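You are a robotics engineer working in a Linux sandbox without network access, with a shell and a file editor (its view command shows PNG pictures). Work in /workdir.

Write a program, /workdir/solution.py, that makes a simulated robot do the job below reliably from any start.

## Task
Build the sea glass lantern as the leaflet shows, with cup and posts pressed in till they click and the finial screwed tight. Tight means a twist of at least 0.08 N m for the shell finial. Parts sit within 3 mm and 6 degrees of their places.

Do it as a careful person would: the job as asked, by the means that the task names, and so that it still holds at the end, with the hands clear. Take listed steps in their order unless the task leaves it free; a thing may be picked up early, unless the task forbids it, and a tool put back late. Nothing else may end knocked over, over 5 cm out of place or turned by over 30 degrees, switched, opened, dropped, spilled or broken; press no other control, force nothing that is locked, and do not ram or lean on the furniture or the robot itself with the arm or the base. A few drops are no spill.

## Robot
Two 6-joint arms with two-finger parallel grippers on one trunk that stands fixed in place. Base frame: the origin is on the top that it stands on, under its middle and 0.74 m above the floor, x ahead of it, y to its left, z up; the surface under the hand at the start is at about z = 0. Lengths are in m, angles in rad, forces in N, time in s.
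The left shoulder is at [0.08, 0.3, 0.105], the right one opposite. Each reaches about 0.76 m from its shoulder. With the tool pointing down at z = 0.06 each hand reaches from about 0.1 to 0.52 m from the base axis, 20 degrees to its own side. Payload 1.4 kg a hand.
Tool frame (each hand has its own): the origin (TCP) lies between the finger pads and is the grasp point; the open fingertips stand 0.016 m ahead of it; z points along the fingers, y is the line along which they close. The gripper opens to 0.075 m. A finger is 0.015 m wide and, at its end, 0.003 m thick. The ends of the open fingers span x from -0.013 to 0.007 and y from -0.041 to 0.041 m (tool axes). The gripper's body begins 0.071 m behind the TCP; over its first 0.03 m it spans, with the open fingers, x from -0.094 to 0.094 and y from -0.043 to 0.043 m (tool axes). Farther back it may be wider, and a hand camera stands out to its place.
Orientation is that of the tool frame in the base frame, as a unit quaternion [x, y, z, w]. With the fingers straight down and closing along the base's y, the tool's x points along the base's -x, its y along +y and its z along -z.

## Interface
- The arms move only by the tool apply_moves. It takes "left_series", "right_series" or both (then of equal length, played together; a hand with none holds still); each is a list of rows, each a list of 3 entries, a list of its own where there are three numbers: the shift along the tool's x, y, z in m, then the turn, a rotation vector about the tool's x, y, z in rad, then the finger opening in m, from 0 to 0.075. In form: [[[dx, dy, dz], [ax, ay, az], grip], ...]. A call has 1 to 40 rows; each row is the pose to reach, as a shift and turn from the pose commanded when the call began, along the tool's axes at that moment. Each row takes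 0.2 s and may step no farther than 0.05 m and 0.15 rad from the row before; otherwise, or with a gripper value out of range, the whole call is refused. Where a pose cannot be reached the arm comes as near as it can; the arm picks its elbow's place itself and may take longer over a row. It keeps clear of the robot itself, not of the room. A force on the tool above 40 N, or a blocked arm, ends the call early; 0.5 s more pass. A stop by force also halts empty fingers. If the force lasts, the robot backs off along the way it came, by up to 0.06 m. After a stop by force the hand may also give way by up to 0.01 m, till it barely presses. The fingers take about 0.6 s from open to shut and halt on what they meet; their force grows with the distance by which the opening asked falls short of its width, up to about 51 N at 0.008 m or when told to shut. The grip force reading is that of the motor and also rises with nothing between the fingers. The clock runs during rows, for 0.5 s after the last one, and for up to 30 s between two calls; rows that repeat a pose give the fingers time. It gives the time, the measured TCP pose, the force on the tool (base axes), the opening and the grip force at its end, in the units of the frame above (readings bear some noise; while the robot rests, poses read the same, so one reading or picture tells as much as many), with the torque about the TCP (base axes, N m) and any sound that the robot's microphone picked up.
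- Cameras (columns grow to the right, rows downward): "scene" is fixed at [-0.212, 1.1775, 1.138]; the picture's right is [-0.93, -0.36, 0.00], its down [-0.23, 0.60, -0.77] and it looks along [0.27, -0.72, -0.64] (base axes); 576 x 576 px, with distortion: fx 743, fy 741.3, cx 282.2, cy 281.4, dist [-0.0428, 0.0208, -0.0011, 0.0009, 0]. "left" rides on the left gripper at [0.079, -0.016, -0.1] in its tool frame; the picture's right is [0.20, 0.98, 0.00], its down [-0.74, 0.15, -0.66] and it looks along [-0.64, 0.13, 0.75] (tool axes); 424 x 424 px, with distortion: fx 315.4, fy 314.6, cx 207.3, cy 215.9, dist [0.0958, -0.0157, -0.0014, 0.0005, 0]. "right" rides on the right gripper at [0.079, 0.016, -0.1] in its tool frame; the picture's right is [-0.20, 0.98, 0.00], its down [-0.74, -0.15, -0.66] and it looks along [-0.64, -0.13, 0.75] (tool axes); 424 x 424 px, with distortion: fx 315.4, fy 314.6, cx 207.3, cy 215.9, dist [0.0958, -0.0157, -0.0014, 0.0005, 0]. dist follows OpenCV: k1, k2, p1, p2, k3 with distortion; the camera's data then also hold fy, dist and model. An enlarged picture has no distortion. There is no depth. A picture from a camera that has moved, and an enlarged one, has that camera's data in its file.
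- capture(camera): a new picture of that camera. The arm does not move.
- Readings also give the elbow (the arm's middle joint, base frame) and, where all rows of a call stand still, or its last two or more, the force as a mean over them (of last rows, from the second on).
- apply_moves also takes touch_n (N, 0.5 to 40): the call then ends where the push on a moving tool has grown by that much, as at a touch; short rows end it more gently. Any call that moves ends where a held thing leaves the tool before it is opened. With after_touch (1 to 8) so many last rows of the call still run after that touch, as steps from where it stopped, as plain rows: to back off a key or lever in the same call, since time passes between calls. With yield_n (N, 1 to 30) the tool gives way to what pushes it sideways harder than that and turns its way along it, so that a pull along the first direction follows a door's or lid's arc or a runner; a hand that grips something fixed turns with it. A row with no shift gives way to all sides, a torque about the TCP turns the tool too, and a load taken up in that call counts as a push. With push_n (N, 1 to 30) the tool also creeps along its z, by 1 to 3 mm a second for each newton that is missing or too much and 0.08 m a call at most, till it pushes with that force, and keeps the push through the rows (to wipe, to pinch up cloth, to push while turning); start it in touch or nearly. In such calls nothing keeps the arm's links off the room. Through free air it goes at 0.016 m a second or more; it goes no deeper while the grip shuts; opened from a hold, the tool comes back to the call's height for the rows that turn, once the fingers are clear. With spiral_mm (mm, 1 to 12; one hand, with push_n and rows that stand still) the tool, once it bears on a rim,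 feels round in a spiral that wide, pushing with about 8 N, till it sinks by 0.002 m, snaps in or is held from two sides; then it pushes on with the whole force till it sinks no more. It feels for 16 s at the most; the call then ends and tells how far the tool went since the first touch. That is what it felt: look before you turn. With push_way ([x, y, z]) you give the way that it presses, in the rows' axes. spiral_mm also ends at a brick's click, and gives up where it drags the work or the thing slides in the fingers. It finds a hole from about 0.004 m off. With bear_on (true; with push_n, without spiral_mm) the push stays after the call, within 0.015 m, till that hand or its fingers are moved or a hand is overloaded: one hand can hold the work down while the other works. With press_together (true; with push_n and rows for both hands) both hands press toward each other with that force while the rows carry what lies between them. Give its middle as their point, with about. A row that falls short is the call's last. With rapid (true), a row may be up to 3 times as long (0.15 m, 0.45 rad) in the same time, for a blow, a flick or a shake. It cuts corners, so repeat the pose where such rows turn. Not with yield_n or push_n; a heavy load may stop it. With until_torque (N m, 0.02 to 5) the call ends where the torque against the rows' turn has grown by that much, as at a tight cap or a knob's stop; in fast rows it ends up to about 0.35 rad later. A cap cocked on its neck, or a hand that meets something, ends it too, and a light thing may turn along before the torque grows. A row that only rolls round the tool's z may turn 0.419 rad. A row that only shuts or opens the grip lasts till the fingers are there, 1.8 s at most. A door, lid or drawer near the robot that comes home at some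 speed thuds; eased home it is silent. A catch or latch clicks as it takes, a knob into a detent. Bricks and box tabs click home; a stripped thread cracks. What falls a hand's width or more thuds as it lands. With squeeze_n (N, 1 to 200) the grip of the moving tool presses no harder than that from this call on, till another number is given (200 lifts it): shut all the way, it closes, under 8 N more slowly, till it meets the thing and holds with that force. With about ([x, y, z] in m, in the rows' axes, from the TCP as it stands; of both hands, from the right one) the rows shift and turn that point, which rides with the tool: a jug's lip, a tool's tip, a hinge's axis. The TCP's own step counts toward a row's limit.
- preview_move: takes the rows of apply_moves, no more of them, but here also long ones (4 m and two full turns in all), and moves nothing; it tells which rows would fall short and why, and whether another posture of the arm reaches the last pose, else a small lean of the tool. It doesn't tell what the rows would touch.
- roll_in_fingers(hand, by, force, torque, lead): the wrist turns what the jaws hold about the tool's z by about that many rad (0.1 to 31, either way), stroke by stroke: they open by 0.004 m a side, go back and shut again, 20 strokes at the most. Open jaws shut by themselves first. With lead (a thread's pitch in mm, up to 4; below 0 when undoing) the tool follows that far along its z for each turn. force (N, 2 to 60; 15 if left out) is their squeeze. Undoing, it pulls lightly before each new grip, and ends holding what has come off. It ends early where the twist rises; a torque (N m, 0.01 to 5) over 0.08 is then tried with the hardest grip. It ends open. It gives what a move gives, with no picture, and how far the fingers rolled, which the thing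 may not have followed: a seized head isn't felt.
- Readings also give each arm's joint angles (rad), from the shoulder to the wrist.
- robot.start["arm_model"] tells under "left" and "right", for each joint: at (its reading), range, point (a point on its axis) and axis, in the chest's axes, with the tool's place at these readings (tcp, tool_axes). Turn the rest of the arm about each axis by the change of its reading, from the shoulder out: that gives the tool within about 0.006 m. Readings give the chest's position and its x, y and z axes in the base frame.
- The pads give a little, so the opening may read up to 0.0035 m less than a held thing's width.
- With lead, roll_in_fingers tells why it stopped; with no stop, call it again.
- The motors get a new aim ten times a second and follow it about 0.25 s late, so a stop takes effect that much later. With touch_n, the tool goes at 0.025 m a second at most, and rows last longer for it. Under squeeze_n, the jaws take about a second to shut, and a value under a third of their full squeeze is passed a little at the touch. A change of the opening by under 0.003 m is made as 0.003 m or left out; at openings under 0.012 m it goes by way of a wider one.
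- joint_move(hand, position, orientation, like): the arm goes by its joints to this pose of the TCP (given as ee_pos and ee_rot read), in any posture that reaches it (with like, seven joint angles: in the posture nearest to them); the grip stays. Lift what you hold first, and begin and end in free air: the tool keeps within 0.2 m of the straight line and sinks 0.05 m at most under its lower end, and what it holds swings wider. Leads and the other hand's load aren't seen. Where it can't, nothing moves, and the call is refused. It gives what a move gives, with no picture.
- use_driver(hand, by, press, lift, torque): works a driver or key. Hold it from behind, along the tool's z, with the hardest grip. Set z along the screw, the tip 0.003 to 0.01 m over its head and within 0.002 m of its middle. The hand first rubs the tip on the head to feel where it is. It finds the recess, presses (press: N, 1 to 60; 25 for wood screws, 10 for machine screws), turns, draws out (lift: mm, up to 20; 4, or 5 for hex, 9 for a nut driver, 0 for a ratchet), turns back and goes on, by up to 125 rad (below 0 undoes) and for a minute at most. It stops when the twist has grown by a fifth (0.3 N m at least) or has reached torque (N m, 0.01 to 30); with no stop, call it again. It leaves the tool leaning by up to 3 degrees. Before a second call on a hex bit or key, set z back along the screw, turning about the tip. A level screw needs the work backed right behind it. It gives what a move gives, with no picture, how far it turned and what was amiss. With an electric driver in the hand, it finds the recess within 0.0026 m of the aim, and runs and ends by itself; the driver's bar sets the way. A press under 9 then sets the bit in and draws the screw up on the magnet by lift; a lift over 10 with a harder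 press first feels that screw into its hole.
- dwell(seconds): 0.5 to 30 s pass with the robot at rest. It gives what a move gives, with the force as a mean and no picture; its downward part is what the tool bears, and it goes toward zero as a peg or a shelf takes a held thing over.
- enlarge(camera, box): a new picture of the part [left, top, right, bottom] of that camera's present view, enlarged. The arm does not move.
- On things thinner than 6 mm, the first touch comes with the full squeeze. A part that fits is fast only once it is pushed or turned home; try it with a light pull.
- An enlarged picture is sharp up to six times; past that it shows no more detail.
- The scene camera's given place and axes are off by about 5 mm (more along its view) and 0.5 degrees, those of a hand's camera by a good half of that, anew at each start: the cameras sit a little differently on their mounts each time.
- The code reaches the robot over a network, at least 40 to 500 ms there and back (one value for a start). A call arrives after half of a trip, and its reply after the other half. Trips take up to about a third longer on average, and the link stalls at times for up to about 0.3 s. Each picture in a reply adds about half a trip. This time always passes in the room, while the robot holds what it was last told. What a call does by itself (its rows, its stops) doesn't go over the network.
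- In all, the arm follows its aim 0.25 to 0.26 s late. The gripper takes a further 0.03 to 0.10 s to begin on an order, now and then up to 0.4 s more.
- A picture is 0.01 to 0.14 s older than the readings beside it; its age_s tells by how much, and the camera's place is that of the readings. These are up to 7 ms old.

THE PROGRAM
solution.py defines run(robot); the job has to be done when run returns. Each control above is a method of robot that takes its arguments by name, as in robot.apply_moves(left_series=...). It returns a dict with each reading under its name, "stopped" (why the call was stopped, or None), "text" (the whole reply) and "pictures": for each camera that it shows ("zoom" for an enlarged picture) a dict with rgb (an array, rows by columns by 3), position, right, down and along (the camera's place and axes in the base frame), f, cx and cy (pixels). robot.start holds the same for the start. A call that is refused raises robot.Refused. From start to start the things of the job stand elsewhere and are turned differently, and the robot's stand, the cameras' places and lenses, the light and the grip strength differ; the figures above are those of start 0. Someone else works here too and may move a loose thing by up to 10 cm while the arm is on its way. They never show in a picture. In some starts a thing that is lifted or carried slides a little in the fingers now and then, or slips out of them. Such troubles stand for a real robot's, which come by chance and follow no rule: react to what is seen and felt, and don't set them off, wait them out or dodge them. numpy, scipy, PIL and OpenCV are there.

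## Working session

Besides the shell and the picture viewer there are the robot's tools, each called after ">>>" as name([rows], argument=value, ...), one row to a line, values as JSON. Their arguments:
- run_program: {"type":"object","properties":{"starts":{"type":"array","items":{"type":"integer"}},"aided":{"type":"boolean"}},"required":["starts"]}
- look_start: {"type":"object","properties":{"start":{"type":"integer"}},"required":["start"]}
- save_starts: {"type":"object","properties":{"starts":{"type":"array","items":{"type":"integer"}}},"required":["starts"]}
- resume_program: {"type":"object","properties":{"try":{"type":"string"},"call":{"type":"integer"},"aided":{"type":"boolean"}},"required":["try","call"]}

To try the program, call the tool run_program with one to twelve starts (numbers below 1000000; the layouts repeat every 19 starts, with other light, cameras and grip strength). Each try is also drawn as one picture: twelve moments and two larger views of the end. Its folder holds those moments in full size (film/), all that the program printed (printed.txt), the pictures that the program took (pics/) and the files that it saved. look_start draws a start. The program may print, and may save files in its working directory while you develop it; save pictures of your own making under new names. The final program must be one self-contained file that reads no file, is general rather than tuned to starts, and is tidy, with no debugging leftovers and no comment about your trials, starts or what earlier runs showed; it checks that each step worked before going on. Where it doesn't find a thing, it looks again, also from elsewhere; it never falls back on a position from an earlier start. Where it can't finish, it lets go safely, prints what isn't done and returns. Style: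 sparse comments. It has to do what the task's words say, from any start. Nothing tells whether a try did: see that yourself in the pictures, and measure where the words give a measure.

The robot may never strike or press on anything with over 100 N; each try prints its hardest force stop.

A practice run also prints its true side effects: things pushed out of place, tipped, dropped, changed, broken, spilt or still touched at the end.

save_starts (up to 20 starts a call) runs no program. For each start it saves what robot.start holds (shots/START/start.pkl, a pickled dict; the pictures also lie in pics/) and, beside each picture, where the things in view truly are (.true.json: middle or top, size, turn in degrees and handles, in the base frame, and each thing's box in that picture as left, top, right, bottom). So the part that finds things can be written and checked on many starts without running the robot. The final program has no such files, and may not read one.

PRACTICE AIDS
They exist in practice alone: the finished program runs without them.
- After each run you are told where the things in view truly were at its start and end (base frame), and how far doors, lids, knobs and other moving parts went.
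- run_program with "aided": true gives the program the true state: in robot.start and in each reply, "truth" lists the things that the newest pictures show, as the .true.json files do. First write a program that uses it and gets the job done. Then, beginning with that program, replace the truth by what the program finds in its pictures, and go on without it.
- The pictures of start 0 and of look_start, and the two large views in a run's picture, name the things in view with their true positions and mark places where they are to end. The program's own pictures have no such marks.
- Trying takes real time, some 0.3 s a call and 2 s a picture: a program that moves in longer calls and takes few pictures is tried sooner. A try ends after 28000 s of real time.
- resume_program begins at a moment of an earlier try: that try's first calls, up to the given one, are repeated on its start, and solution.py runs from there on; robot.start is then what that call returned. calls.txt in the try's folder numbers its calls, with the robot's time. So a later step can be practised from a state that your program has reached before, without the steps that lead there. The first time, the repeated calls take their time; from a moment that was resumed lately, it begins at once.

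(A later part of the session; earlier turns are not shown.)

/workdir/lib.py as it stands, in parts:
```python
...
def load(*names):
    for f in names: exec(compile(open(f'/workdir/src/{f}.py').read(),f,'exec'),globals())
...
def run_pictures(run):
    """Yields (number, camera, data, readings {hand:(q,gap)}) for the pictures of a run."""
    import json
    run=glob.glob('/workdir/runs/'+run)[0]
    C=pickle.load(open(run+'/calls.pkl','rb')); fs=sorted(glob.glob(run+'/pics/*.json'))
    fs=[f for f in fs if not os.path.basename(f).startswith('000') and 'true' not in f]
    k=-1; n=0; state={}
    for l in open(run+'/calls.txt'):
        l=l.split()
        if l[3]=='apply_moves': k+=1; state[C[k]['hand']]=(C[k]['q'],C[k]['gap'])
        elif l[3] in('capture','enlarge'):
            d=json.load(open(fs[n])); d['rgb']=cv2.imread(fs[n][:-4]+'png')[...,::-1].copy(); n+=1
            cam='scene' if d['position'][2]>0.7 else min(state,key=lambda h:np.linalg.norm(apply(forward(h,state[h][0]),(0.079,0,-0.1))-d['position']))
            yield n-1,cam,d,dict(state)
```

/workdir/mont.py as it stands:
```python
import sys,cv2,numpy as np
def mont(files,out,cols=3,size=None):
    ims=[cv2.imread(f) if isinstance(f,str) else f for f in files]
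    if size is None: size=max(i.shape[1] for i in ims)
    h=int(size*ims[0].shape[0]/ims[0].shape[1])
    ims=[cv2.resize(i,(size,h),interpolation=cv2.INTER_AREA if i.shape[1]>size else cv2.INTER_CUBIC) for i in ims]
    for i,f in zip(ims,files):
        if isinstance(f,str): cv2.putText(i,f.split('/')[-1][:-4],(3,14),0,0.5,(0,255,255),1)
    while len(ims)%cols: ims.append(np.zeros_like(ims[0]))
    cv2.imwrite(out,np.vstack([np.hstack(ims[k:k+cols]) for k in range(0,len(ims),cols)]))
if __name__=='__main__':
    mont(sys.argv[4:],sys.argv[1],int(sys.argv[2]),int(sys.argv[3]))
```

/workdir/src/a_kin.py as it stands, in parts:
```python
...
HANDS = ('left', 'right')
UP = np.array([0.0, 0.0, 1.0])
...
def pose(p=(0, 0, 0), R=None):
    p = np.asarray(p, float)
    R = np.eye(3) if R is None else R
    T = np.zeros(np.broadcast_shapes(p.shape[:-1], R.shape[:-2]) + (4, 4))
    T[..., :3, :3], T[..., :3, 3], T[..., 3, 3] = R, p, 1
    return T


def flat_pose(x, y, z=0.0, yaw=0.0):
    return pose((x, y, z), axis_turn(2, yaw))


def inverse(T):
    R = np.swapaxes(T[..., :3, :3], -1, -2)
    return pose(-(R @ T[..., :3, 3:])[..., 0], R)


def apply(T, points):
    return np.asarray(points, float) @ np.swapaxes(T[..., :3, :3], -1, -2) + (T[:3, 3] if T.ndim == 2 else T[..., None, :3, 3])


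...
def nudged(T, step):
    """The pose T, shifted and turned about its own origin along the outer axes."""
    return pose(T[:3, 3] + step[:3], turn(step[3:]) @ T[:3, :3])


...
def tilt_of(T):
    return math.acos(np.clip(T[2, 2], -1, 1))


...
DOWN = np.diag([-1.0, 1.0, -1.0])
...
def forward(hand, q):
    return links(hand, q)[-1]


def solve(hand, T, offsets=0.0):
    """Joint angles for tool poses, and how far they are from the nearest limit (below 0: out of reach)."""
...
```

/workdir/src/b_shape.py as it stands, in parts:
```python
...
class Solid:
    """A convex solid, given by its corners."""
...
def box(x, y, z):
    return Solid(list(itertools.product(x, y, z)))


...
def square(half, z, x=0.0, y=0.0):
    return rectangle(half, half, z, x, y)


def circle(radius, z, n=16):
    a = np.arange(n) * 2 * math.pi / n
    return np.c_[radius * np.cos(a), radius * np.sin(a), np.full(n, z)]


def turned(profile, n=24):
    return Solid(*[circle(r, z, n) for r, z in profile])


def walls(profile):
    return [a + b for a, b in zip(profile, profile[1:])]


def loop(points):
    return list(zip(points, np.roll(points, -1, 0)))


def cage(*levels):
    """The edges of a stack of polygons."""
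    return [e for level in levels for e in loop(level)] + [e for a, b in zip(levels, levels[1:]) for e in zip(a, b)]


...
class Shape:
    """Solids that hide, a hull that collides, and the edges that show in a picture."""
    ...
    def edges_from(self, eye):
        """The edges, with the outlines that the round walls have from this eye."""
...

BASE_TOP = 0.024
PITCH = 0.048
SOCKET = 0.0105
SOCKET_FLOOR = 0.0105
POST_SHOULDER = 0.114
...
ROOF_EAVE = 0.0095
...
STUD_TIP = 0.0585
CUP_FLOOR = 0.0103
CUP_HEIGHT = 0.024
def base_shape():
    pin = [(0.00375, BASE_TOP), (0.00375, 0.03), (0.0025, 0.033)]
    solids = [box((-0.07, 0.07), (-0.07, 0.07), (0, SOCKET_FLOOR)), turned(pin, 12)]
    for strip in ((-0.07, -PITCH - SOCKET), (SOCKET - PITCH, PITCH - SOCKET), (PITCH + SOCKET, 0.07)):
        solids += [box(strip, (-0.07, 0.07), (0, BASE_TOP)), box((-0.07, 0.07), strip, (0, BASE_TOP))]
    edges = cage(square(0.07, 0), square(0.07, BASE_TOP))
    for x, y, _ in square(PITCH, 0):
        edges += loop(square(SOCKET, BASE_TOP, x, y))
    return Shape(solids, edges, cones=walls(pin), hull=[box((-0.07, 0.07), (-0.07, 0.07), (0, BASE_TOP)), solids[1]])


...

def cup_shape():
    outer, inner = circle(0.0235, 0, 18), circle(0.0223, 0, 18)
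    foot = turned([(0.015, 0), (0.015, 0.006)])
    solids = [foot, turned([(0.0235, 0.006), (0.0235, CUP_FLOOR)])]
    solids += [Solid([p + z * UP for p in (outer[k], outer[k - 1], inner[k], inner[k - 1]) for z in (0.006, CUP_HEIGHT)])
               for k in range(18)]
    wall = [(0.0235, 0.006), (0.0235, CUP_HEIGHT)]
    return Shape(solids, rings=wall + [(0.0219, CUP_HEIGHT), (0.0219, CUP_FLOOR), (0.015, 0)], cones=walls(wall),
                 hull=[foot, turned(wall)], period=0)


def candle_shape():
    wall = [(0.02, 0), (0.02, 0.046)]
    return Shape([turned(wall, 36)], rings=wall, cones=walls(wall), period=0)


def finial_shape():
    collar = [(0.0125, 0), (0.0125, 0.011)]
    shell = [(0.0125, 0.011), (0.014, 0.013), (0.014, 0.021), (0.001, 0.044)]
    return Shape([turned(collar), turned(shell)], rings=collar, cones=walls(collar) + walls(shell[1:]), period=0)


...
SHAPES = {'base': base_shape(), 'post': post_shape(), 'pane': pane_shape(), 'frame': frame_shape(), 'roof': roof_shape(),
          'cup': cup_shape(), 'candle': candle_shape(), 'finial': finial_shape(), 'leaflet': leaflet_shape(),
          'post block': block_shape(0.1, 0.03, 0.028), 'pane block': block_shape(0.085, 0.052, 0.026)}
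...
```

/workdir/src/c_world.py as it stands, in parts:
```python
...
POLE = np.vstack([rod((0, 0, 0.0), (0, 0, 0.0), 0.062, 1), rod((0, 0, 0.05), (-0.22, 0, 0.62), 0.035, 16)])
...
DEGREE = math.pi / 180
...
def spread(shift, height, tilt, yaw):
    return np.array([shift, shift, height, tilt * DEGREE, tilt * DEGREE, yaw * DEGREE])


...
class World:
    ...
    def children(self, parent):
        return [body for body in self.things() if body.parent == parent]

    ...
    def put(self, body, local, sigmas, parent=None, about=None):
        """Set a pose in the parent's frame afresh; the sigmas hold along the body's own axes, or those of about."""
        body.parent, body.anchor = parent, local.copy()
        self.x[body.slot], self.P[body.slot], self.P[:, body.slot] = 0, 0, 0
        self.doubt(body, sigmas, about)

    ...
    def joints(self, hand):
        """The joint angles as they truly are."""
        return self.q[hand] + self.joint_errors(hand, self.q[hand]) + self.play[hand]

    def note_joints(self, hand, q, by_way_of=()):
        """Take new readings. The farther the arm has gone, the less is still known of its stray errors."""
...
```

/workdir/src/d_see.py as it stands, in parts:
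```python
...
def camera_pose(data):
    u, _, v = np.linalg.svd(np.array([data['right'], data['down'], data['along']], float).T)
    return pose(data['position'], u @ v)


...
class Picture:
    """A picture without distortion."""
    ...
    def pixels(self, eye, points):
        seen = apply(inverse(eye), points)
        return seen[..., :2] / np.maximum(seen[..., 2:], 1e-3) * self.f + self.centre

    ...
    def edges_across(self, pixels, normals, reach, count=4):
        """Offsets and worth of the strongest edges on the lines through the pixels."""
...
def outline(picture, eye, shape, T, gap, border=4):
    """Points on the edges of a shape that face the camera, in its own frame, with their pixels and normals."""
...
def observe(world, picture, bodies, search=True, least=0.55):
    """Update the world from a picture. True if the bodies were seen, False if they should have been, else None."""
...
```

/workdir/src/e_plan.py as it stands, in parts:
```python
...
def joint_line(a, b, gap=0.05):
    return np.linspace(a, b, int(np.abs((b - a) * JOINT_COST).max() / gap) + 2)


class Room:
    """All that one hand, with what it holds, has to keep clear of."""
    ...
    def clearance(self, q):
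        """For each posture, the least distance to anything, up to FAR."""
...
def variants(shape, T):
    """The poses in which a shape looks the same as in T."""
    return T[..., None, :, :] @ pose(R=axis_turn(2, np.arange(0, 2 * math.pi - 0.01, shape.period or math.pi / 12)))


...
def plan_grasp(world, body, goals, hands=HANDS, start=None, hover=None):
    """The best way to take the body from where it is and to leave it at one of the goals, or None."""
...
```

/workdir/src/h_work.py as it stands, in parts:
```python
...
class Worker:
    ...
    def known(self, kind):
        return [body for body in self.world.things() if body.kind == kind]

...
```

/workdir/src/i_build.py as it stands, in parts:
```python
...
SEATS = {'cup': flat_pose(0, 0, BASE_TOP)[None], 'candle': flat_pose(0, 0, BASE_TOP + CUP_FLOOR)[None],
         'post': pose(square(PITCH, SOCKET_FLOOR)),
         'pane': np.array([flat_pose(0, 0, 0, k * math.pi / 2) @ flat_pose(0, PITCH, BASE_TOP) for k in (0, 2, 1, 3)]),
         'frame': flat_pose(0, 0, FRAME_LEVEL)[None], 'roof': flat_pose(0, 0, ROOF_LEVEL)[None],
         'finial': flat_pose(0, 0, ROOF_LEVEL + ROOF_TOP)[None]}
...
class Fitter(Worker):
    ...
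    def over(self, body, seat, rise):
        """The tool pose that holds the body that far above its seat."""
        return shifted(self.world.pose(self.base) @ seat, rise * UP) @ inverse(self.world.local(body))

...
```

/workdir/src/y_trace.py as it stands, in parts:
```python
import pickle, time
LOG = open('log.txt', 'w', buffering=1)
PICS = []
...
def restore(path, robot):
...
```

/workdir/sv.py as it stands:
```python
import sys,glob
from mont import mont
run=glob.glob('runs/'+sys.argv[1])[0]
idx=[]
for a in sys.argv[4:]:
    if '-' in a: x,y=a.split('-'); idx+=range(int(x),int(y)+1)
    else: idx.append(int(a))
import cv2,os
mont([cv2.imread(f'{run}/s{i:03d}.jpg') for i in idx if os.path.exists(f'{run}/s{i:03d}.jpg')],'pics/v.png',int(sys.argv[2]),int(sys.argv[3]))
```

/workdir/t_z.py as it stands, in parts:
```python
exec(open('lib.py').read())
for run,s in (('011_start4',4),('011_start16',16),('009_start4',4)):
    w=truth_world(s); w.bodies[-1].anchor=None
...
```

```bash
cd /workdir; python3 - <<'E'
exec(open('lib.py').read())
np.set_printoptions(precision=0,suppress=True,linewidth=170)
C=pickle.load(open('runs/011_start16/calls.pkl','rb'))
last=None
for i,c in enumerate(C):
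    if c['hand']=='left':
        if last is not None and (15<i<72): print(i,'lag',(c['aim']-c['q'])*1000,'F',np.array(c['F']),'z %.0f'%(forward('left',c['q'])[2,3]*1000),'gap %.0f'%(c['gap']*1000),c['options'] or '',[l for l in c['text'].split('\n') if not l.startswith(('left','right','clock','chest','truth'))] or '')
        last=c['q']
E
```

```text
27 lag [-4. 12. -8.  2. -3. -3.] F [-7.  5. -3.] z 93 gap 72  
28 lag [ 4. 15.  5. -5.  6. -4.] F [-2.  0.  1.] z 55 gap 72  
29 lag [-2. 15.  9. -8.  4.  4.] F [1. 0. 2.] z 26 gap 72  
30 lag [ 6. 15. -0. -1.  4.  3.] F [-6.  3.  0.] z 22 gap 72  
31 lag [ 4.  9. -5.  1.  5. -5.] F [-5.  2. -1.] z 22 gap 72  
32 lag [ 4.  6.  2. -3.  1. -6.] F [-2.  0.  0.] z 23 gap 46 {'squeeze_n': 40} 
33 lag [ -2. -17. -12.   5.   2.  -4.] F [-4.  3. -4.] z 47 gap 46  
34 lag [ -2. -16.   9.   1.   4.   8.] F [ 3. -4. -1.] z 67 gap 46  
35 lag [  3. -18.  10. -11.  -6.  -4.] F [ 2. -3. -0.] z 62 gap 46  
36 lag [ -4. -18.  10.  -9.  -5.  -4.] F [ 3. -3. -0.] z 61 gap 46  
37 lag [-3. 10.  8. -6. -5. -2.] F [0. 1. 1.] z 56 gap 46  
38 lag [  3.   3.  12. -15.  -2.   5.] F [-1.  1.  2.] z 50 gap 46  
39 lag [ -5.  -5.  16. -24.   7.   4.] F [ 3. -3.  4.] z 50 gap 46  
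40 lag [ -2.  12.  24. -36.   2.  -8.] F [ 1. -2.  7.] z 50 gap 46  
41 lag [ -3.  50.  48. -55.  10.  -7.] F [ 1. -1. 14.] z 49 gap 46  ['heard: snap']
42 lag [ -2.  80.  62. -67.  15.  -9.] F [ 2. -2. 21.] z 48 gap 46  
43 lag [ -3. 105.  78. -84.  17.  -9.] F [ 1. -0. 26.] z 46 gap 46  
44 lag [ -2. 123.  81. -89.  21.  -8.] F [ 0. -0. 29.] z 39 gap 46  
45 lag [ -3.  12.   6. -14.   5.  -5.] F [-2.  3.  1.] z 45 gap 46  
46 lag [-3. 11.  6. -4.  6. -3.] F [-1.  1.  1.] z 45 gap 72  
47 lag [ -3. -19.  -3.   0.   2.   4.] F [-1. -0. -2.] z 107 gap 72  
48 lag [-10. -10.  10.  -4.   8.   9.] F [ 1. -2.  1.] z 103 gap 68  
49 lag [  8.   6.  14. -14.  -8.  -8.] F [-1.  0.  1.] z 73 gap 68  
50 lag [ -1.  15.  21. -24.   1.   3.] F [-0.  2.  6.] z 46 gap 68  
51 lag [0. 0. 0. 0. 0. 0.] F [ 1. -0.  8.] z 46 gap 68  
52 lag [0. 0. 0. 0. 0. 0.] F [2. 1. 7.] z 46 gap 68  
53 lag [  0. -18. -16.  18.  -1.  -3.] F [ 0. -1.  2.] z 39 gap 39 {'squeeze_n': 18} 
54 lag [  1. -26. -36.  32.  -1.  -9.] F [ 0. -1. -2.] z 59 gap 39  
55 lag [  4.   7. -44.  32. -17.   2.] F [-0.  0. -0.] z 100 gap 39  
56 lag [ -3.   2. -23.  19. -13.  -4.] F [ 1. -0.  1.] z 82 gap 39  
57 lag [  4. -10. -40.  31. -16.   2.] F [-0.  1. -1.] z 83 gap 39  
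58 lag [  3. -12. -34.  23. -16.  -8.] F [-3.  2. -2.] z 83 gap 39  
59 lag [  3. -13. -37.  27. -15.  -9.] F [ 1. -1. -1.] z 83 gap 39  
60 lag [ -2. -12. -35.  24. -17.  -8.] F [-2.  2. -2.] z 83 gap 39  
61 lag [  7. -12. -20.  20. -18.  -6.] F [ 4. -4.  3.] z 76 gap 39  
62 lag [  3.   7. -33.  28. -13.   0.] F [-2.  1.  1.] z 75 gap 39  
63 lag [ -5.   7. -29. -13.   3.  -6.] F [1. 1. 4.] z 75 gap 39  
64 lag [ -5.  15.  12. -24.  -8.  -2.] F [ 4. -3. 10.] z 74 gap 39  
65 lag [ -4.  33.  12. -26. -11.   9.] F [ 2. -1. 14.] z 74 gap 39  
66 lag [ -3.  -1. -18.  14. -11.   3.] F [0. 1. 2.] z 56 gap 68  
67 lag [ -2. -17. -45.  33.  -9.  -6.] F [ 0.  0. -2.] z 109 gap 68  
68 lag [  5.  22. -24.  20. -22.   1.] F [-1. -1.  0.] z 167 gap 35  
69 lag [  1.  17. -24.  21. -15.  -3.] F [-3. -1.  0.] z 129 gap 35  
70 lag [ -5.  17. -14.  15. -16.   4.] F [0. 0. 2.] z 102 gap 35  
71 lag [ -4.  22. -31.  33. -22.   4.] F [-3.  0. -0.] z 102 gap 35  
```

```bash
cd /workdir; grep "CUT" runs/011_*/log.txt; grep -A3 "take candle" runs/011_start16/log.txt | head -8; python3 - <<'E'
exec(open('lib.py').read())
C=pickle.load(open('runs/011_start16/calls.pkl','rb'))
for i in (50,51,52): print(C[i]['q'],C[i]['aim'])
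print(C[51]['text'])
E
python3 sv.py 011_start16 3 420 21-26; sed -n '/take candle/,/CHECKPOINT candle/p' runs/011_start16/log.txt | cut -c1-130
```

```text
runs/011_start16/log.txt: 132    call 52 left CUT out of reach left hand out of reach, approached as far as the arm can: row 2 (row 2: the arm would meet the robot's body; short by 0.005 m and 0.017 rad) / left joints allow a turn about the tool's z of: [0.0, -1.92]
runs/011_start16/log.txt: 133    call 53 left CUT out of reach left hand out of reach, approached as far as the arm can: row 1 (row 1: the arm would meet the robot's body; short by 0.005 m and 0.017 rad) / left joints allow a turn about the tool's z of: [0.0, -1.92]
 127 take candle left tilt 5 [-1.57 -0.14  2.31  0.89  0.02  0.2 ]
 129    see 24 left candle 0.83 n208 s26 OK
 131    see 25 left candle 0.83 n211 s8 OK
 132    call 52 left CUT out of reach left hand out of reach, approached as far as the arm can: row 2 (row 2: the arm would meet the robot's body; short by 0.005 m and 0.017 rad) / left joints allow a turn about the tool's z of: [0.0, -1.92]
[-1.5035 -0.1593  2.2813  0.9634 -0.0214  0.163 ] [-1.5042 -0.1446  2.3025  0.9391 -0.0204  0.1663]
[-1.5039 -0.1591  2.2819  0.9625 -0.0214  0.1635] [-1.5039 -0.1591  2.2819  0.9625 -0.0214  0.1635]
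[-1.5051 -0.1591  2.2819  0.9625 -0.0213  0.1631] [-1.5051 -0.1591  2.2819  0.9625 -0.0213  0.1631]
clock: 186.7
left_ee_pos: [0.0619, 0.1113, 0.0461]
left_ee_rot: [0.621, 0.783, -0.028, 0.011]
left_force: [0.8, -0.1, 7.8]
left_ft_torque: [-0.57, 0.22, 0.04]
left_finger_gap: 0.0679
left_grasp_force: 0.0
left_joint angles: [1.504, -0.161, 0.0, 2.283, 0.962, 1.55, 0.162]
left_elbow: [0.0592, 0.3219, 0.366]
left hand out of reach, approached as far as the arm can: row 2 (row 2: the arm would meet the robot's body; short by 0.005 m and 0.017 rad)
right_ee_pos: [0.255, -0.3008, 0.2706]
right_ee_rot: [-0.027, 0.932, -0.008, 0.361]
right_force: [-0.4, 0.4, 0.2]
right_ft_torque: [-0.02, 0.04, -0.05]
right_finger_gap: 0.075
right_grasp_force: 0.0
right_joint angles: [0.01, -0.614, 0.0, 1.754, 1.262, 1.574, -0.049]
right_elbow: [-0.0721, -0.301, 0.321]
left joints allow a turn about the tool's z of: [0.0, -1.92]
chest position: [0.0, -0.0002, 0.1049]
chest axes: [[1.0, 0.0, 0.0], [0.0, 1.0, 0.0], [0.0, 0.0, 1.0]]
 127 take candle left tilt 5 [-1.57 -0.14  2.31  0.89  0.02  0.2 ]
 129    see 24 left candle 0.83 n208 s26 OK
 131    see 25 left candle 0.83 n211 s8 OK
 132    call 52 left CUT out of reach left hand out of reach, approached as far as the arm can: row 2 (row 2: the arm would meet t
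 133    call 53 left CUT out of reach left hand out of reach, approached as far as the arm can: row 1 (row 1: the arm would meet t
 135    miss [-1.81 -0.52 -5.46  9.27 -6.61  3.38] gap 39.1 15.1
 137    hover [-0.92  0.35  1.49  1.21  0.01  0.12] tilt 5
 140    see 26 left base 0.84 n246 s1 OK
 140    see 26 left candle 0.99 n167 s24 OK
 140    sight left [True, True] [ 0.3   2.13 29.57  9.84 -2.26  6.84]
 144    see 27 left base 0.83 n225 s0 OK
 144    see 27 left candle 0.89 n145 s2 OK
 144    sight left [True, True] [-1.33  1.59 12.67  6.96  2.35  2.86]
 148    before [-1.84  0.87 13.18  5.4   3.   -4.27]
 150    down to 11.7 [-1.18  0.6   5.36  1.34 -1.55 -6.58] [3.5, -4.3, 2.7]
 151    down to 7.8 [-0.86  1.22  5.1  -0.61  6.14  8.56] [-1.9, 1.2, 0.7]
 152    down to 3.9 [-0.14  0.65  5.03  3.58 -0.11  0.2 ] [0.6, 0.7, 3.6]
 154    down to 0.0 [-0.49  0.7   4.09 -1.43 -2.36 -4.34] [4.0, -2.7, 10.5]
 155    seated [-0.36  0.58  3.79 -6.36 -8.92 -5.34] [2.0, -1.4, 13.5]
 158    see 28 left base 0.92 n457 s5 OK
 159    see 29 scene base 0.92 n158 s1 OK
 159    verify [ 0.55  0.26  4.14  2.89  8.75 -1.56]
 159    truth ([0.257, 0.028, 0.062], [0.037, 0.087], -16.0, 0) mine [265.08  28.18  39.17]
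 159 CHECKPOINT candle call 99
```

```bash
cd /workdir; python3 - <<'E'
exec(open('lib.py').read())
ims=[]
for s in (0,4,7,9,12,16):
    st=pickle.load(open(f'shots/{s}/start.pkl','rb')); d=st['pictures']['scene']; p=Picture('scene',d); eye=camera_pose(d)
    im=cv2.resize(p.rgb[...,::-1],None,fx=3,fy=3,interpolation=cv2.INTER_CUBIC)
    for b in POLE:
        c=p.pixels(eye,b[None,:3])[0]*3+1; r=b[3]*p.f/np.linalg.norm(b[:3]-eye[:3,3])*3
        cv2.circle(im,tuple(c.astype(int)),int(r),(0,0,255),1)
    for z in (0,0.05,0.1,0.15,0.2): cv2.circle(im,tuple((p.pixels(eye,[[0,0,z]])[0]*3+1).astype(int)),3,(0,255,0),-1)
    c=(p.pixels(eye,[[-0.03,0,0.13]])[0]*3).astype(int); im=np.pad(im,((300,300),(300,300),(0,0)))
    ims.append(im[c[1]:c[1]+600,c[0]:c[0]+600])
mont(ims,'pics/v.png',3,400)
E
```

```text
(no output)
```

View /workdir/pics/v.png

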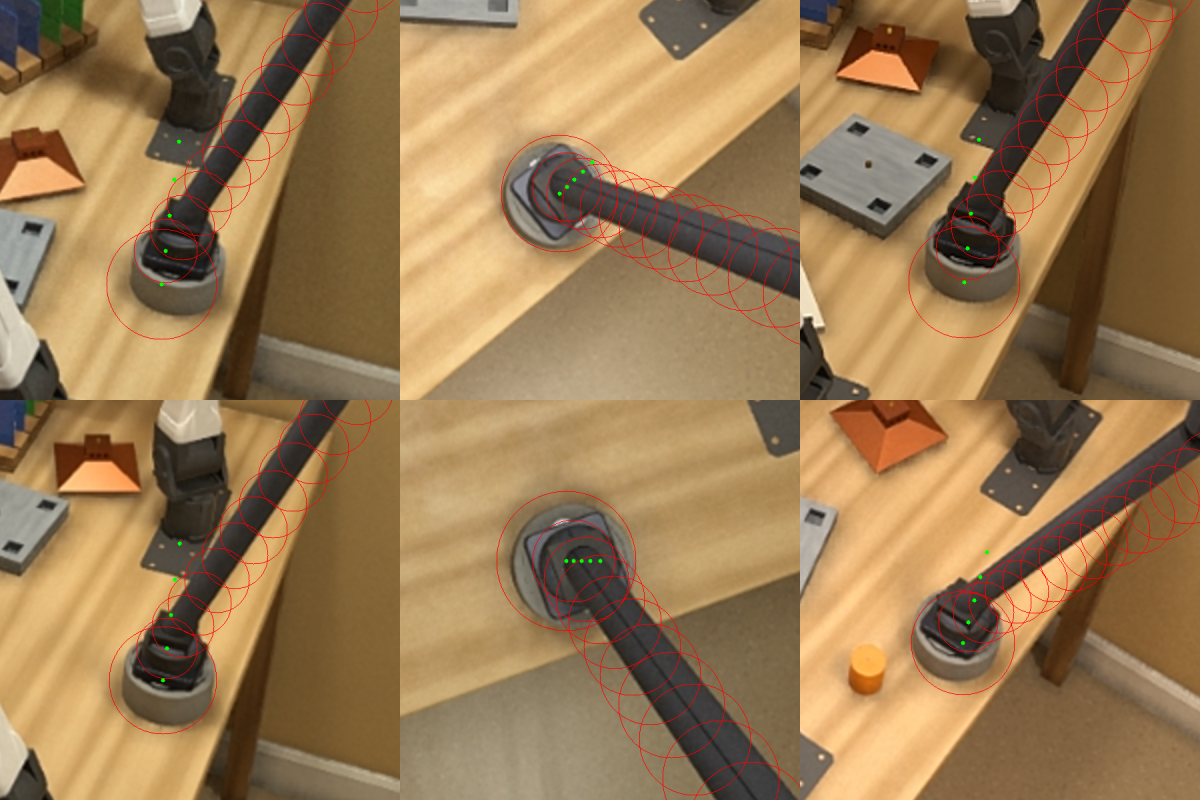

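```bash
cd /workdir; cat >> lib.py <<'E'
def checkpoint_of(run,name):
    g=globals()
    if 'restore' not in g:
        exec(open('/workdir/src/y_trace.py').read().replace("open('log.txt', 'w', buffering=1)","sys.stdout").replace('np.set_printoptions','dict'),g)
    return restore(glob.glob('/workdir/runs/'+run)[0]+f'/ck_{name}.pkl',None)
E
cat > t_a.py <<'E'
exec(open('lib.py').read())
k=checkpoint_of('011_start16','frame'); w=k.world; b=k.known('roof')[0]
options=variants(b.shape,SEATS['roof']).reshape(-1,4,4)
for hands in (['left'],['right']):
    g=plan_grasp(w,b,w.pose(k.base)@options,hands); print(g and (g.hand,g.postures[1],tilt_of(g.tool@pose(R=DOWN))))
C=pickle.load(open('runs/011_start16/calls.pkl','rb'))
g=plan_grasp(w,b,w.pose(k.base)@options); h=g.hand
for hh in HANDS: w.q[hh]=[c for c in C if c['hand']==hh][-1]['q']
w.gap[h]=0.0335; w.put(b,inverse(g.tool),spread(0,0,0,0),h)
hover=solve(h,k.over(b,options[g.goal],0.023))[0]
r=Room(w,h); print(w.joints(h),hover,r.clearance([w.joints(h),hover])); print(r.clearance(joint_line(w.joints(h),hover)))
E
python3 t_a.py
```

```text
('left', array([-1.3246,  0.8616,  0.9415,  0.9405,  0.4754,  0.829 ]), 0.6108652381980153)
('right', array([ 0.1805, -0.5302,  2.5527,  0.7544,  0.5008,  0.8976]), 0.6108652381980153)
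[-1.3264  0.8855  0.8208  1.0728  0.4755  0.8405] [-0.8331 -0.087   1.6721  1.0039 -0.2761 -0.41  ] [-0.0001  0.014 ]
[-0.0001 -0.0061 -0.0089 -0.0087 -0.0048  0.0019  0.0041  0.0117  0.0194  0.0282  0.0275  0.0201  0.0175  0.0125  0.006  -0.0014 -0.0049 -0.0053 -0.0041 -0.0042 -0.006
 -0.0059 -0.0047 -0.0032 -0.0011  0.0018  0.0045  0.0071  0.0095  0.012   0.014 ]
```

```bash
cd /workdir; python3 - <<'E'
exec(open('lib.py').read())
ims=[]
for run,ids in (('011_start4',(23,24,25,26,27)),('009_start4',(23,24,25))):
    for n,cam,d,state in run_pictures(run):
        if n in ids: 
            im=d['rgb'][...,::-1].copy(); cv2.putText(im,f'{run[:3]} {n} {cam}',(3,14),0,0.5,(0,255,255),1); ims.append(im)
mont(ims,'pics/v.png',4,400)
E
```

```text
(no output)
```

View /workdir/pics/v.png

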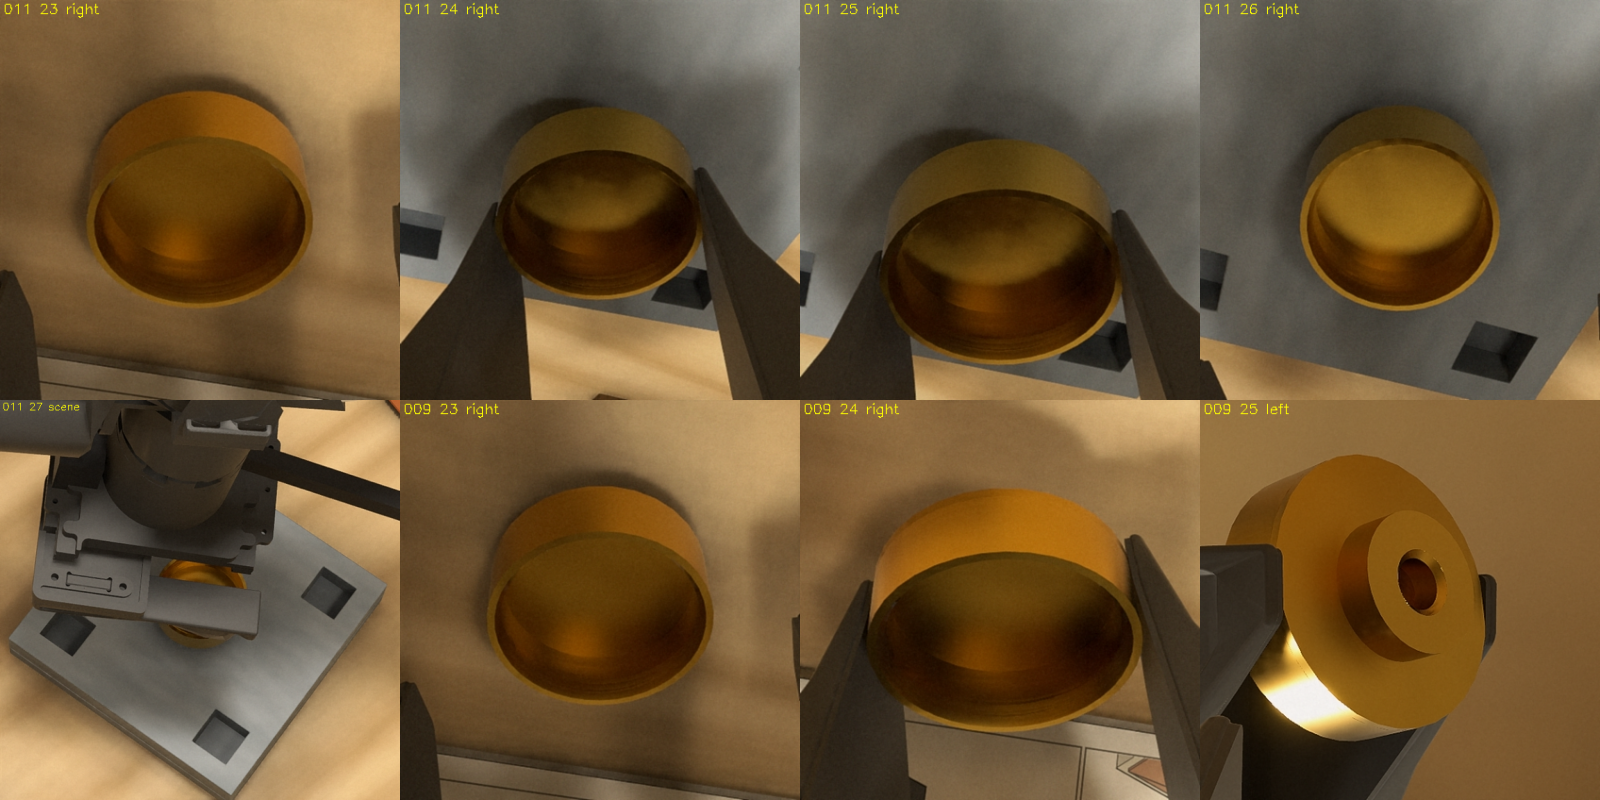

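```bash
cd /workdir; cat > t_ref.py <<'E'
exec(open('lib.py').read())
from scipy.optimize import least_squares
def refit(make,p0,views,name,show=None):
    """views: (picture, eye, T). Fits shape parameters (mm) and a pose per view."""
    p=np.array(p0,float); Ts=[v[2] for v in views]
    for reach in (9,6,4,3,3):
        shape=make(*p/1000); obs=[]
        for (pic,eye,_),T in zip(views,Ts):
            pts,px,nm=outline(pic,eye,shape,T,4); off,worth=pic.edges_across(px,nm,reach)
            k=(worth*np.exp(-off**2/(reach**2/2))).argmax(1); r=np.arange(len(k)); ok=worth[r,k]>0.35
            le=apply(inverse(T),eye[:3,3]); E=shape.edges_from(le)
            d=E[:,1]-E[:,0]; sh=np.clip(((pts[:,None]-E[:,0])*d).sum(2)/(d*d).sum(1),0,1); e=np.linalg.norm(E[:,0]+sh[...,None]*d-pts[:,None],axis=2).argmin(1)
            obs.append((e[ok],sh[r,e][ok],(px+nm*off[r,k][:,None])[ok],nm[ok],le))
        def res(x):
            s=make(*x[:len(p)]/1000); out=[(x[:len(p)]-p0)*0.05]
            for i,((pic,eye,_),T,(e,sh,px,nm,le)) in enumerate(zip(views,Ts,obs)):
                st=x[len(p)+6*i:][:6]; E=s.edges_from(le); P=E[e,0]+sh[:,None]*(E[e,1]-E[e,0])
                out+=[((pic.pixels(eye,apply(nudged(T,st/1000),P))-px)*nm).sum(1),st*[.1,.1,.1,.1,.1,.1]]
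            return np.concatenate(out)
        x=least_squares(res,np.r_[p,np.zeros(6*len(views))],loss='cauchy',f_scale=0.7,diff_step=None,x_scale=1.0,max_nfev=8).x
        Ts=[nudged(T,x[len(p)+6*i:][:6]/1000) for i,T in enumerate(Ts)]; p=x[:len(p)]
    print(name,p.round(2),'mad %.2f'%np.median(abs(res(np.r_[p,np.zeros(6*len(views))]))))
    ims=[]
    for (pic,eye,_),T in zip(views,Ts):
        im=pic.rgb[...,::-1].copy()
        for x in outline(pic,eye,make(*p/1000),T,6)[1]: cv2.circle(im,(int(x[0]*16),int(x[1]*16)),12,(0,0,255),-1,cv2.LINE_AA,4)
        ims.append(im)
    return ims
def views_of(run,ids,ck,kind,where):
    k=checkpoint_of(run,ck); w=k.world; b=k.known(kind)[0]; out=[]; x0,P0=w.x.copy(),w.P.copy()
    for n,cam,d,state in run_pictures(run):
        if n in ids:
            w.x,w.P=x0.copy(),P0.copy()
            for h,(q,g) in state.items(): w.note_joints(h,q); w.gap[h]=g
            if where: w.put(b,where,spread(.004,.001,.3,1)) if not hasattr(where,'shape') else w.put(b,where,spread(.004,.001,.3,1))
            p=Picture(cam,d); ok=observe(w,p,[b]); print(n,cam,ok,end='; ')
            if ok: out.append((p,w.pose(w.cameras[cam]),w.pose(b)))
    return out
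class W:
    def __init__(s,T): s.T=T
if __name__=='__main__':
    import types
    def cup(z0,ri,zf):
        wall=[(0.0235,z0),(0.0235,0.024)]; s=SHAPES['cup']; o=Shape.__new__(Shape); o.__dict__.update(s.__dict__)
        o.edges=np.array([e for r,z in wall+[(ri,0.024),(ri,zf)] for e in loop(circle(r*1.001,z,36))]); o.cones=walls(wall); o.solids=s.solids[1:]; return o
    def candle(r,z0):
        wall=[(r,z0),(r,0.046)]; o=Shape.__new__(Shape); o.__dict__.update(SHAPES['candle'].__dict__)
        o.edges=np.array([e for r,z in wall for e in loop(circle(r*1.001,z,36))]); o.cones=walls(wall); o.solids=[turned([(r-0.0003,z0),(r-0.0003,0.046)],36)]; return o
    def base(h,zp,rp):
        o=Shape.__new__(Shape); o.__dict__.update(SHAPES['base'].__dict__); e=cage(square(0.07,0.024-h),square(0.07,0.024))
        for x,y,_ in square(PITCH,0): e+=loop(square(SOCKET,0.024,x,y))
        o.edges=np.array(e+loop(circle(rp,zp,12))); o.solids=[box((-.07,.07),(-.07,.07),(0.024-h,0.024))]; o.cones=[]; return o
    def V(run,ids,ck,kind,T=None):
        k=checkpoint_of(run,ck); w=k.world; b=k.known(kind)[0]; out=[]; x0,P0=w.x.copy(),w.P.copy()
        for c in w.children(k.base): 
            if c is not b and kind=='base': c.anchor=None
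        for n,cam,d,state in run_pictures(run):
            if n in ids:
                w.x,w.P=x0.copy(),P0.copy()
                for h,(q,g) in state.items(): w.note_joints(h,q); w.gap[h]=g
                if T is not None: w.put(b,T,spread(.004,.001,.3,1))
                p=Picture(cam,d); ok=observe(w,p,[b])
                if ok: out.append((p,w.pose(w.cameras[cam]),w.pose(b)))
        print(kind,len(out)); return out
    ims=refit(cup,[6,21.9,10.3],V('011_start4',(22,23),'cup','cup',flat_pose(0.446,-0.044))+V('011_start4',(26,),'cup','cup'),'cup')
    ims+=refit(candle,[20,0],V('011_start4',(28,29),'cup','candle'),'candle')
    ims+=refit(base,[24,33,2.5],V('011_start4',(18,19),'cup','base',flat_pose(0.263,-0.0806,0,-131*DEGREE))+V('011_start4',(20,),'cup','base'),'base')
    mont(ims,'pics/v.png',4,400)
E
python3 t_ref.py
```

```text
cup 2
cup 1
cup [ 5.05 21.96  9.67] mad 0.17
candle 2
candle [19.97 -2.44] mad 0.14
base 2
base 1
base [24.   30.96  2.6 ] mad 0.09
```

View /workdir/pics/v.png

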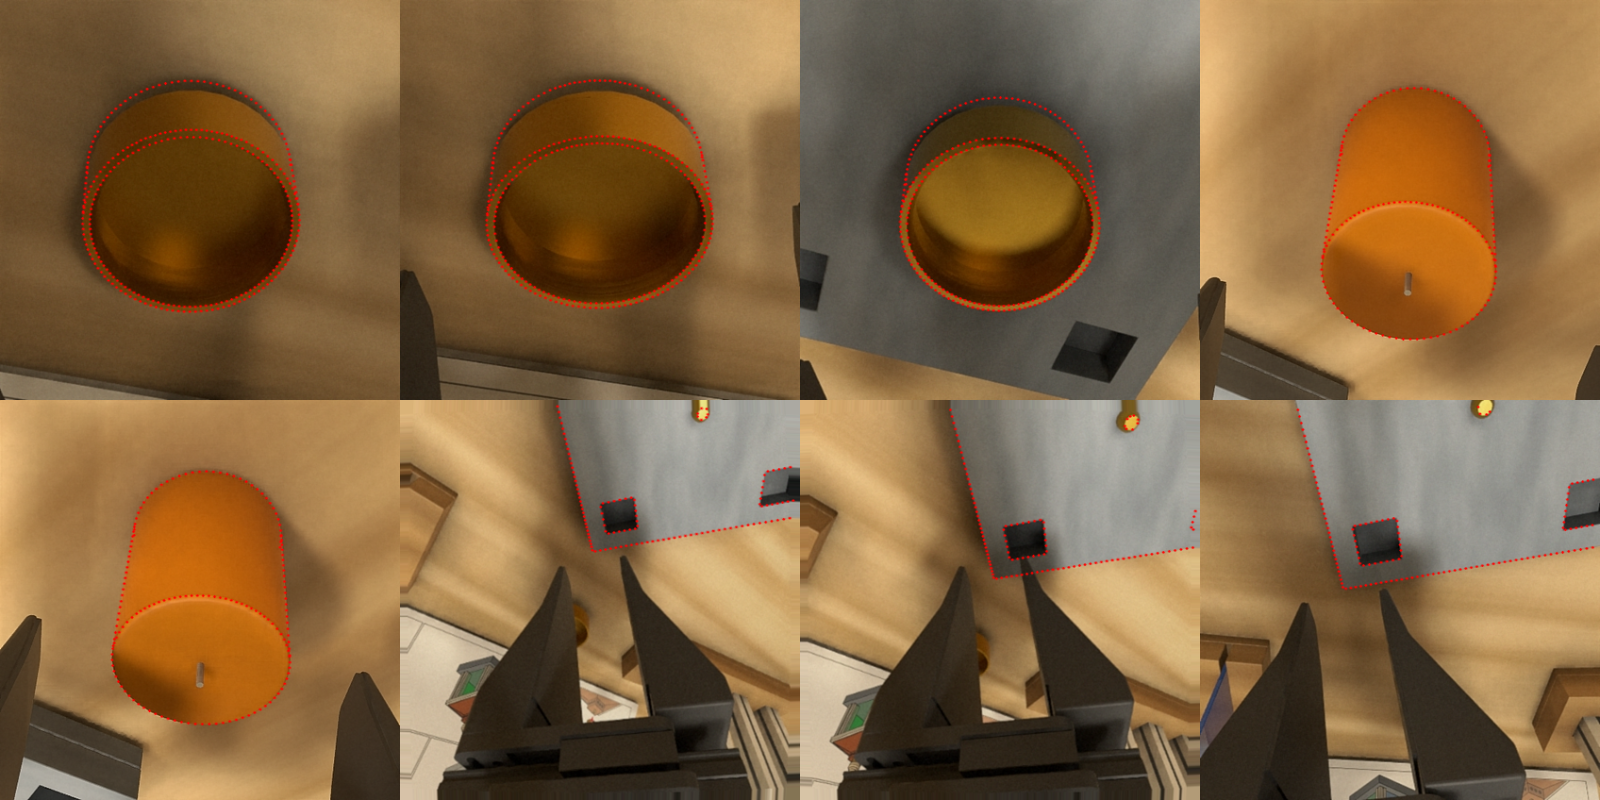

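```bash
cd /workdir; python3 - <<'E'
p='src/b_shape.py'; s=open(p).read()
s=s.replace("BASE_TOP = 0.024","BASE_TOP = 0.026").replace("SOCKET_FLOOR = 0.0105","SOCKET_FLOOR = 0.012").replace("CUP_FLOOR = 0.0103","CUP_FLOOR = 0.011")
s=s.replace("pin = [(0.00375, BASE_TOP), (0.00375, 0.03), (0.0025, 0.033)]","pin = [(0.00375, BASE_TOP), (0.00375, 0.0318), (0.0026, 0.033)]")
s=s.replace("edges = cage(square(0.07, 0), square(0.07, BASE_TOP))","edges = cage(square(0.07, 0.002), square(0.07, BASE_TOP))")
s=s.replace("box((-0.07, 0.07), (-0.07, 0.07), (0, SOCKET_FLOOR))","box((-0.07, 0.07), (-0.07, 0.07), (0.002, SOCKET_FLOOR))")
s=s.replace("box(strip, (-0.07, 0.07), (0, BASE_TOP)), box((-0.07, 0.07), strip, (0, BASE_TOP))","box(strip, (-0.07, 0.07), (0.002, BASE_TOP)), box((-0.07, 0.07), strip, (0.002, BASE_TOP))")
a=s.index("def cup_shape"); b=s.index("def finial_shape")
s=s[:a]+'''def cup_shape():
    outer, inner = circle(0.0235, 0, 18), circle(0.0223, 0, 18)
    wall = [(0.0235, 0.008), (0.0235, CUP_HEIGHT)]
    foot = turned([(0.0115, 0), (0.0115, 0.008)])
    solids = [foot, turned([wall[0], (0.0235, CUP_FLOOR)])]
    solids += [Solid([p + z * UP for p in (outer[k], outer[k - 1], inner[k], inner[k - 1]) for _, z in wall]) for k in range(18)]
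    return Shape(solids, rings=wall + [(0.022, CUP_HEIGHT), (0.0115, 0)], cones=walls(wall), hull=[foot, turned(wall)], period=0)


def candle_shape():
    wall = [(0.02, 0.0008), (0.02, 0.0492)]
    return Shape([turned(wall, 36)], rings=wall, cones=walls(wall), period=0)


'''+s[b:]
open(p,'w').write(s)
s=open('t_ref.py').read()
a=s.index("    ims=refit(cup"); 
s=s[:a]+'''    ims=refit(cup,[8.5,21.9,11],V('011_start4',(22,23),'cup','cup',flat_pose(0.446,-0.044))+V('011_start4',(26,),'cup','cup'),'cup')
    def roof(e,z1,z2,c,z3):
        o=Shape.__new__(Shape); o.__dict__.update(SHAPES['roof'].__dict__); L=[square(e,ROOF_EAVE),square(c,z1),square(c,z2)]
        o.edges=np.array(cage(*L)+loop(circle(0.0029,z3,12))); o.cones=[]; o.solids=[Solid(*L[:2]),Solid(*L[1:])]; return o
    ims+=refit(roof,[55,30.7,50.5,17,58.5],V('011_start4',(93,94),'frame','roof')+V('011_start4',(99,),'roof','roof'),'roof')
    mont(ims,'pics/v.png',3,500)
'''
open('t_ref.py','w').write(s)
E
python3 t_ref.py; grep "see .*roof\|see 9[0-9]" runs/011_start4/log.txt | tail -12
```

```text
cup 2
cup 1
cup [ 8.93 21.97 10.82] mad 0.15
roof 1
roof 1
roof [57.87 30.72 51.54 17.91 60.52] mad 0.10
 651    see 92 scene base 0.95 n132 s1 OK
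 653    see 93 right roof 0.98 n344 s5 OK
 655    see 94 right roof 0.99 n342 s3 OK
 671    see 95 right base 0.90 n70 s4 OK
 671    see 95 right roof 0.94 n284 s1 OK
 675    see 96 right base 0.87 n60 s14 OK
 675    see 96 right roof 0.94 n284 s0 OK
 703    see 97 right base 0.91 n106 s9 OK
 703    see 97 right roof 0.92 n287 s0 OK
 727    see 98 right base 0.89 n62 s8 OK
 727    see 98 right roof 0.93 n287 s0 OK
 748    see 99 right base 0.98 n435 s5 OK
```

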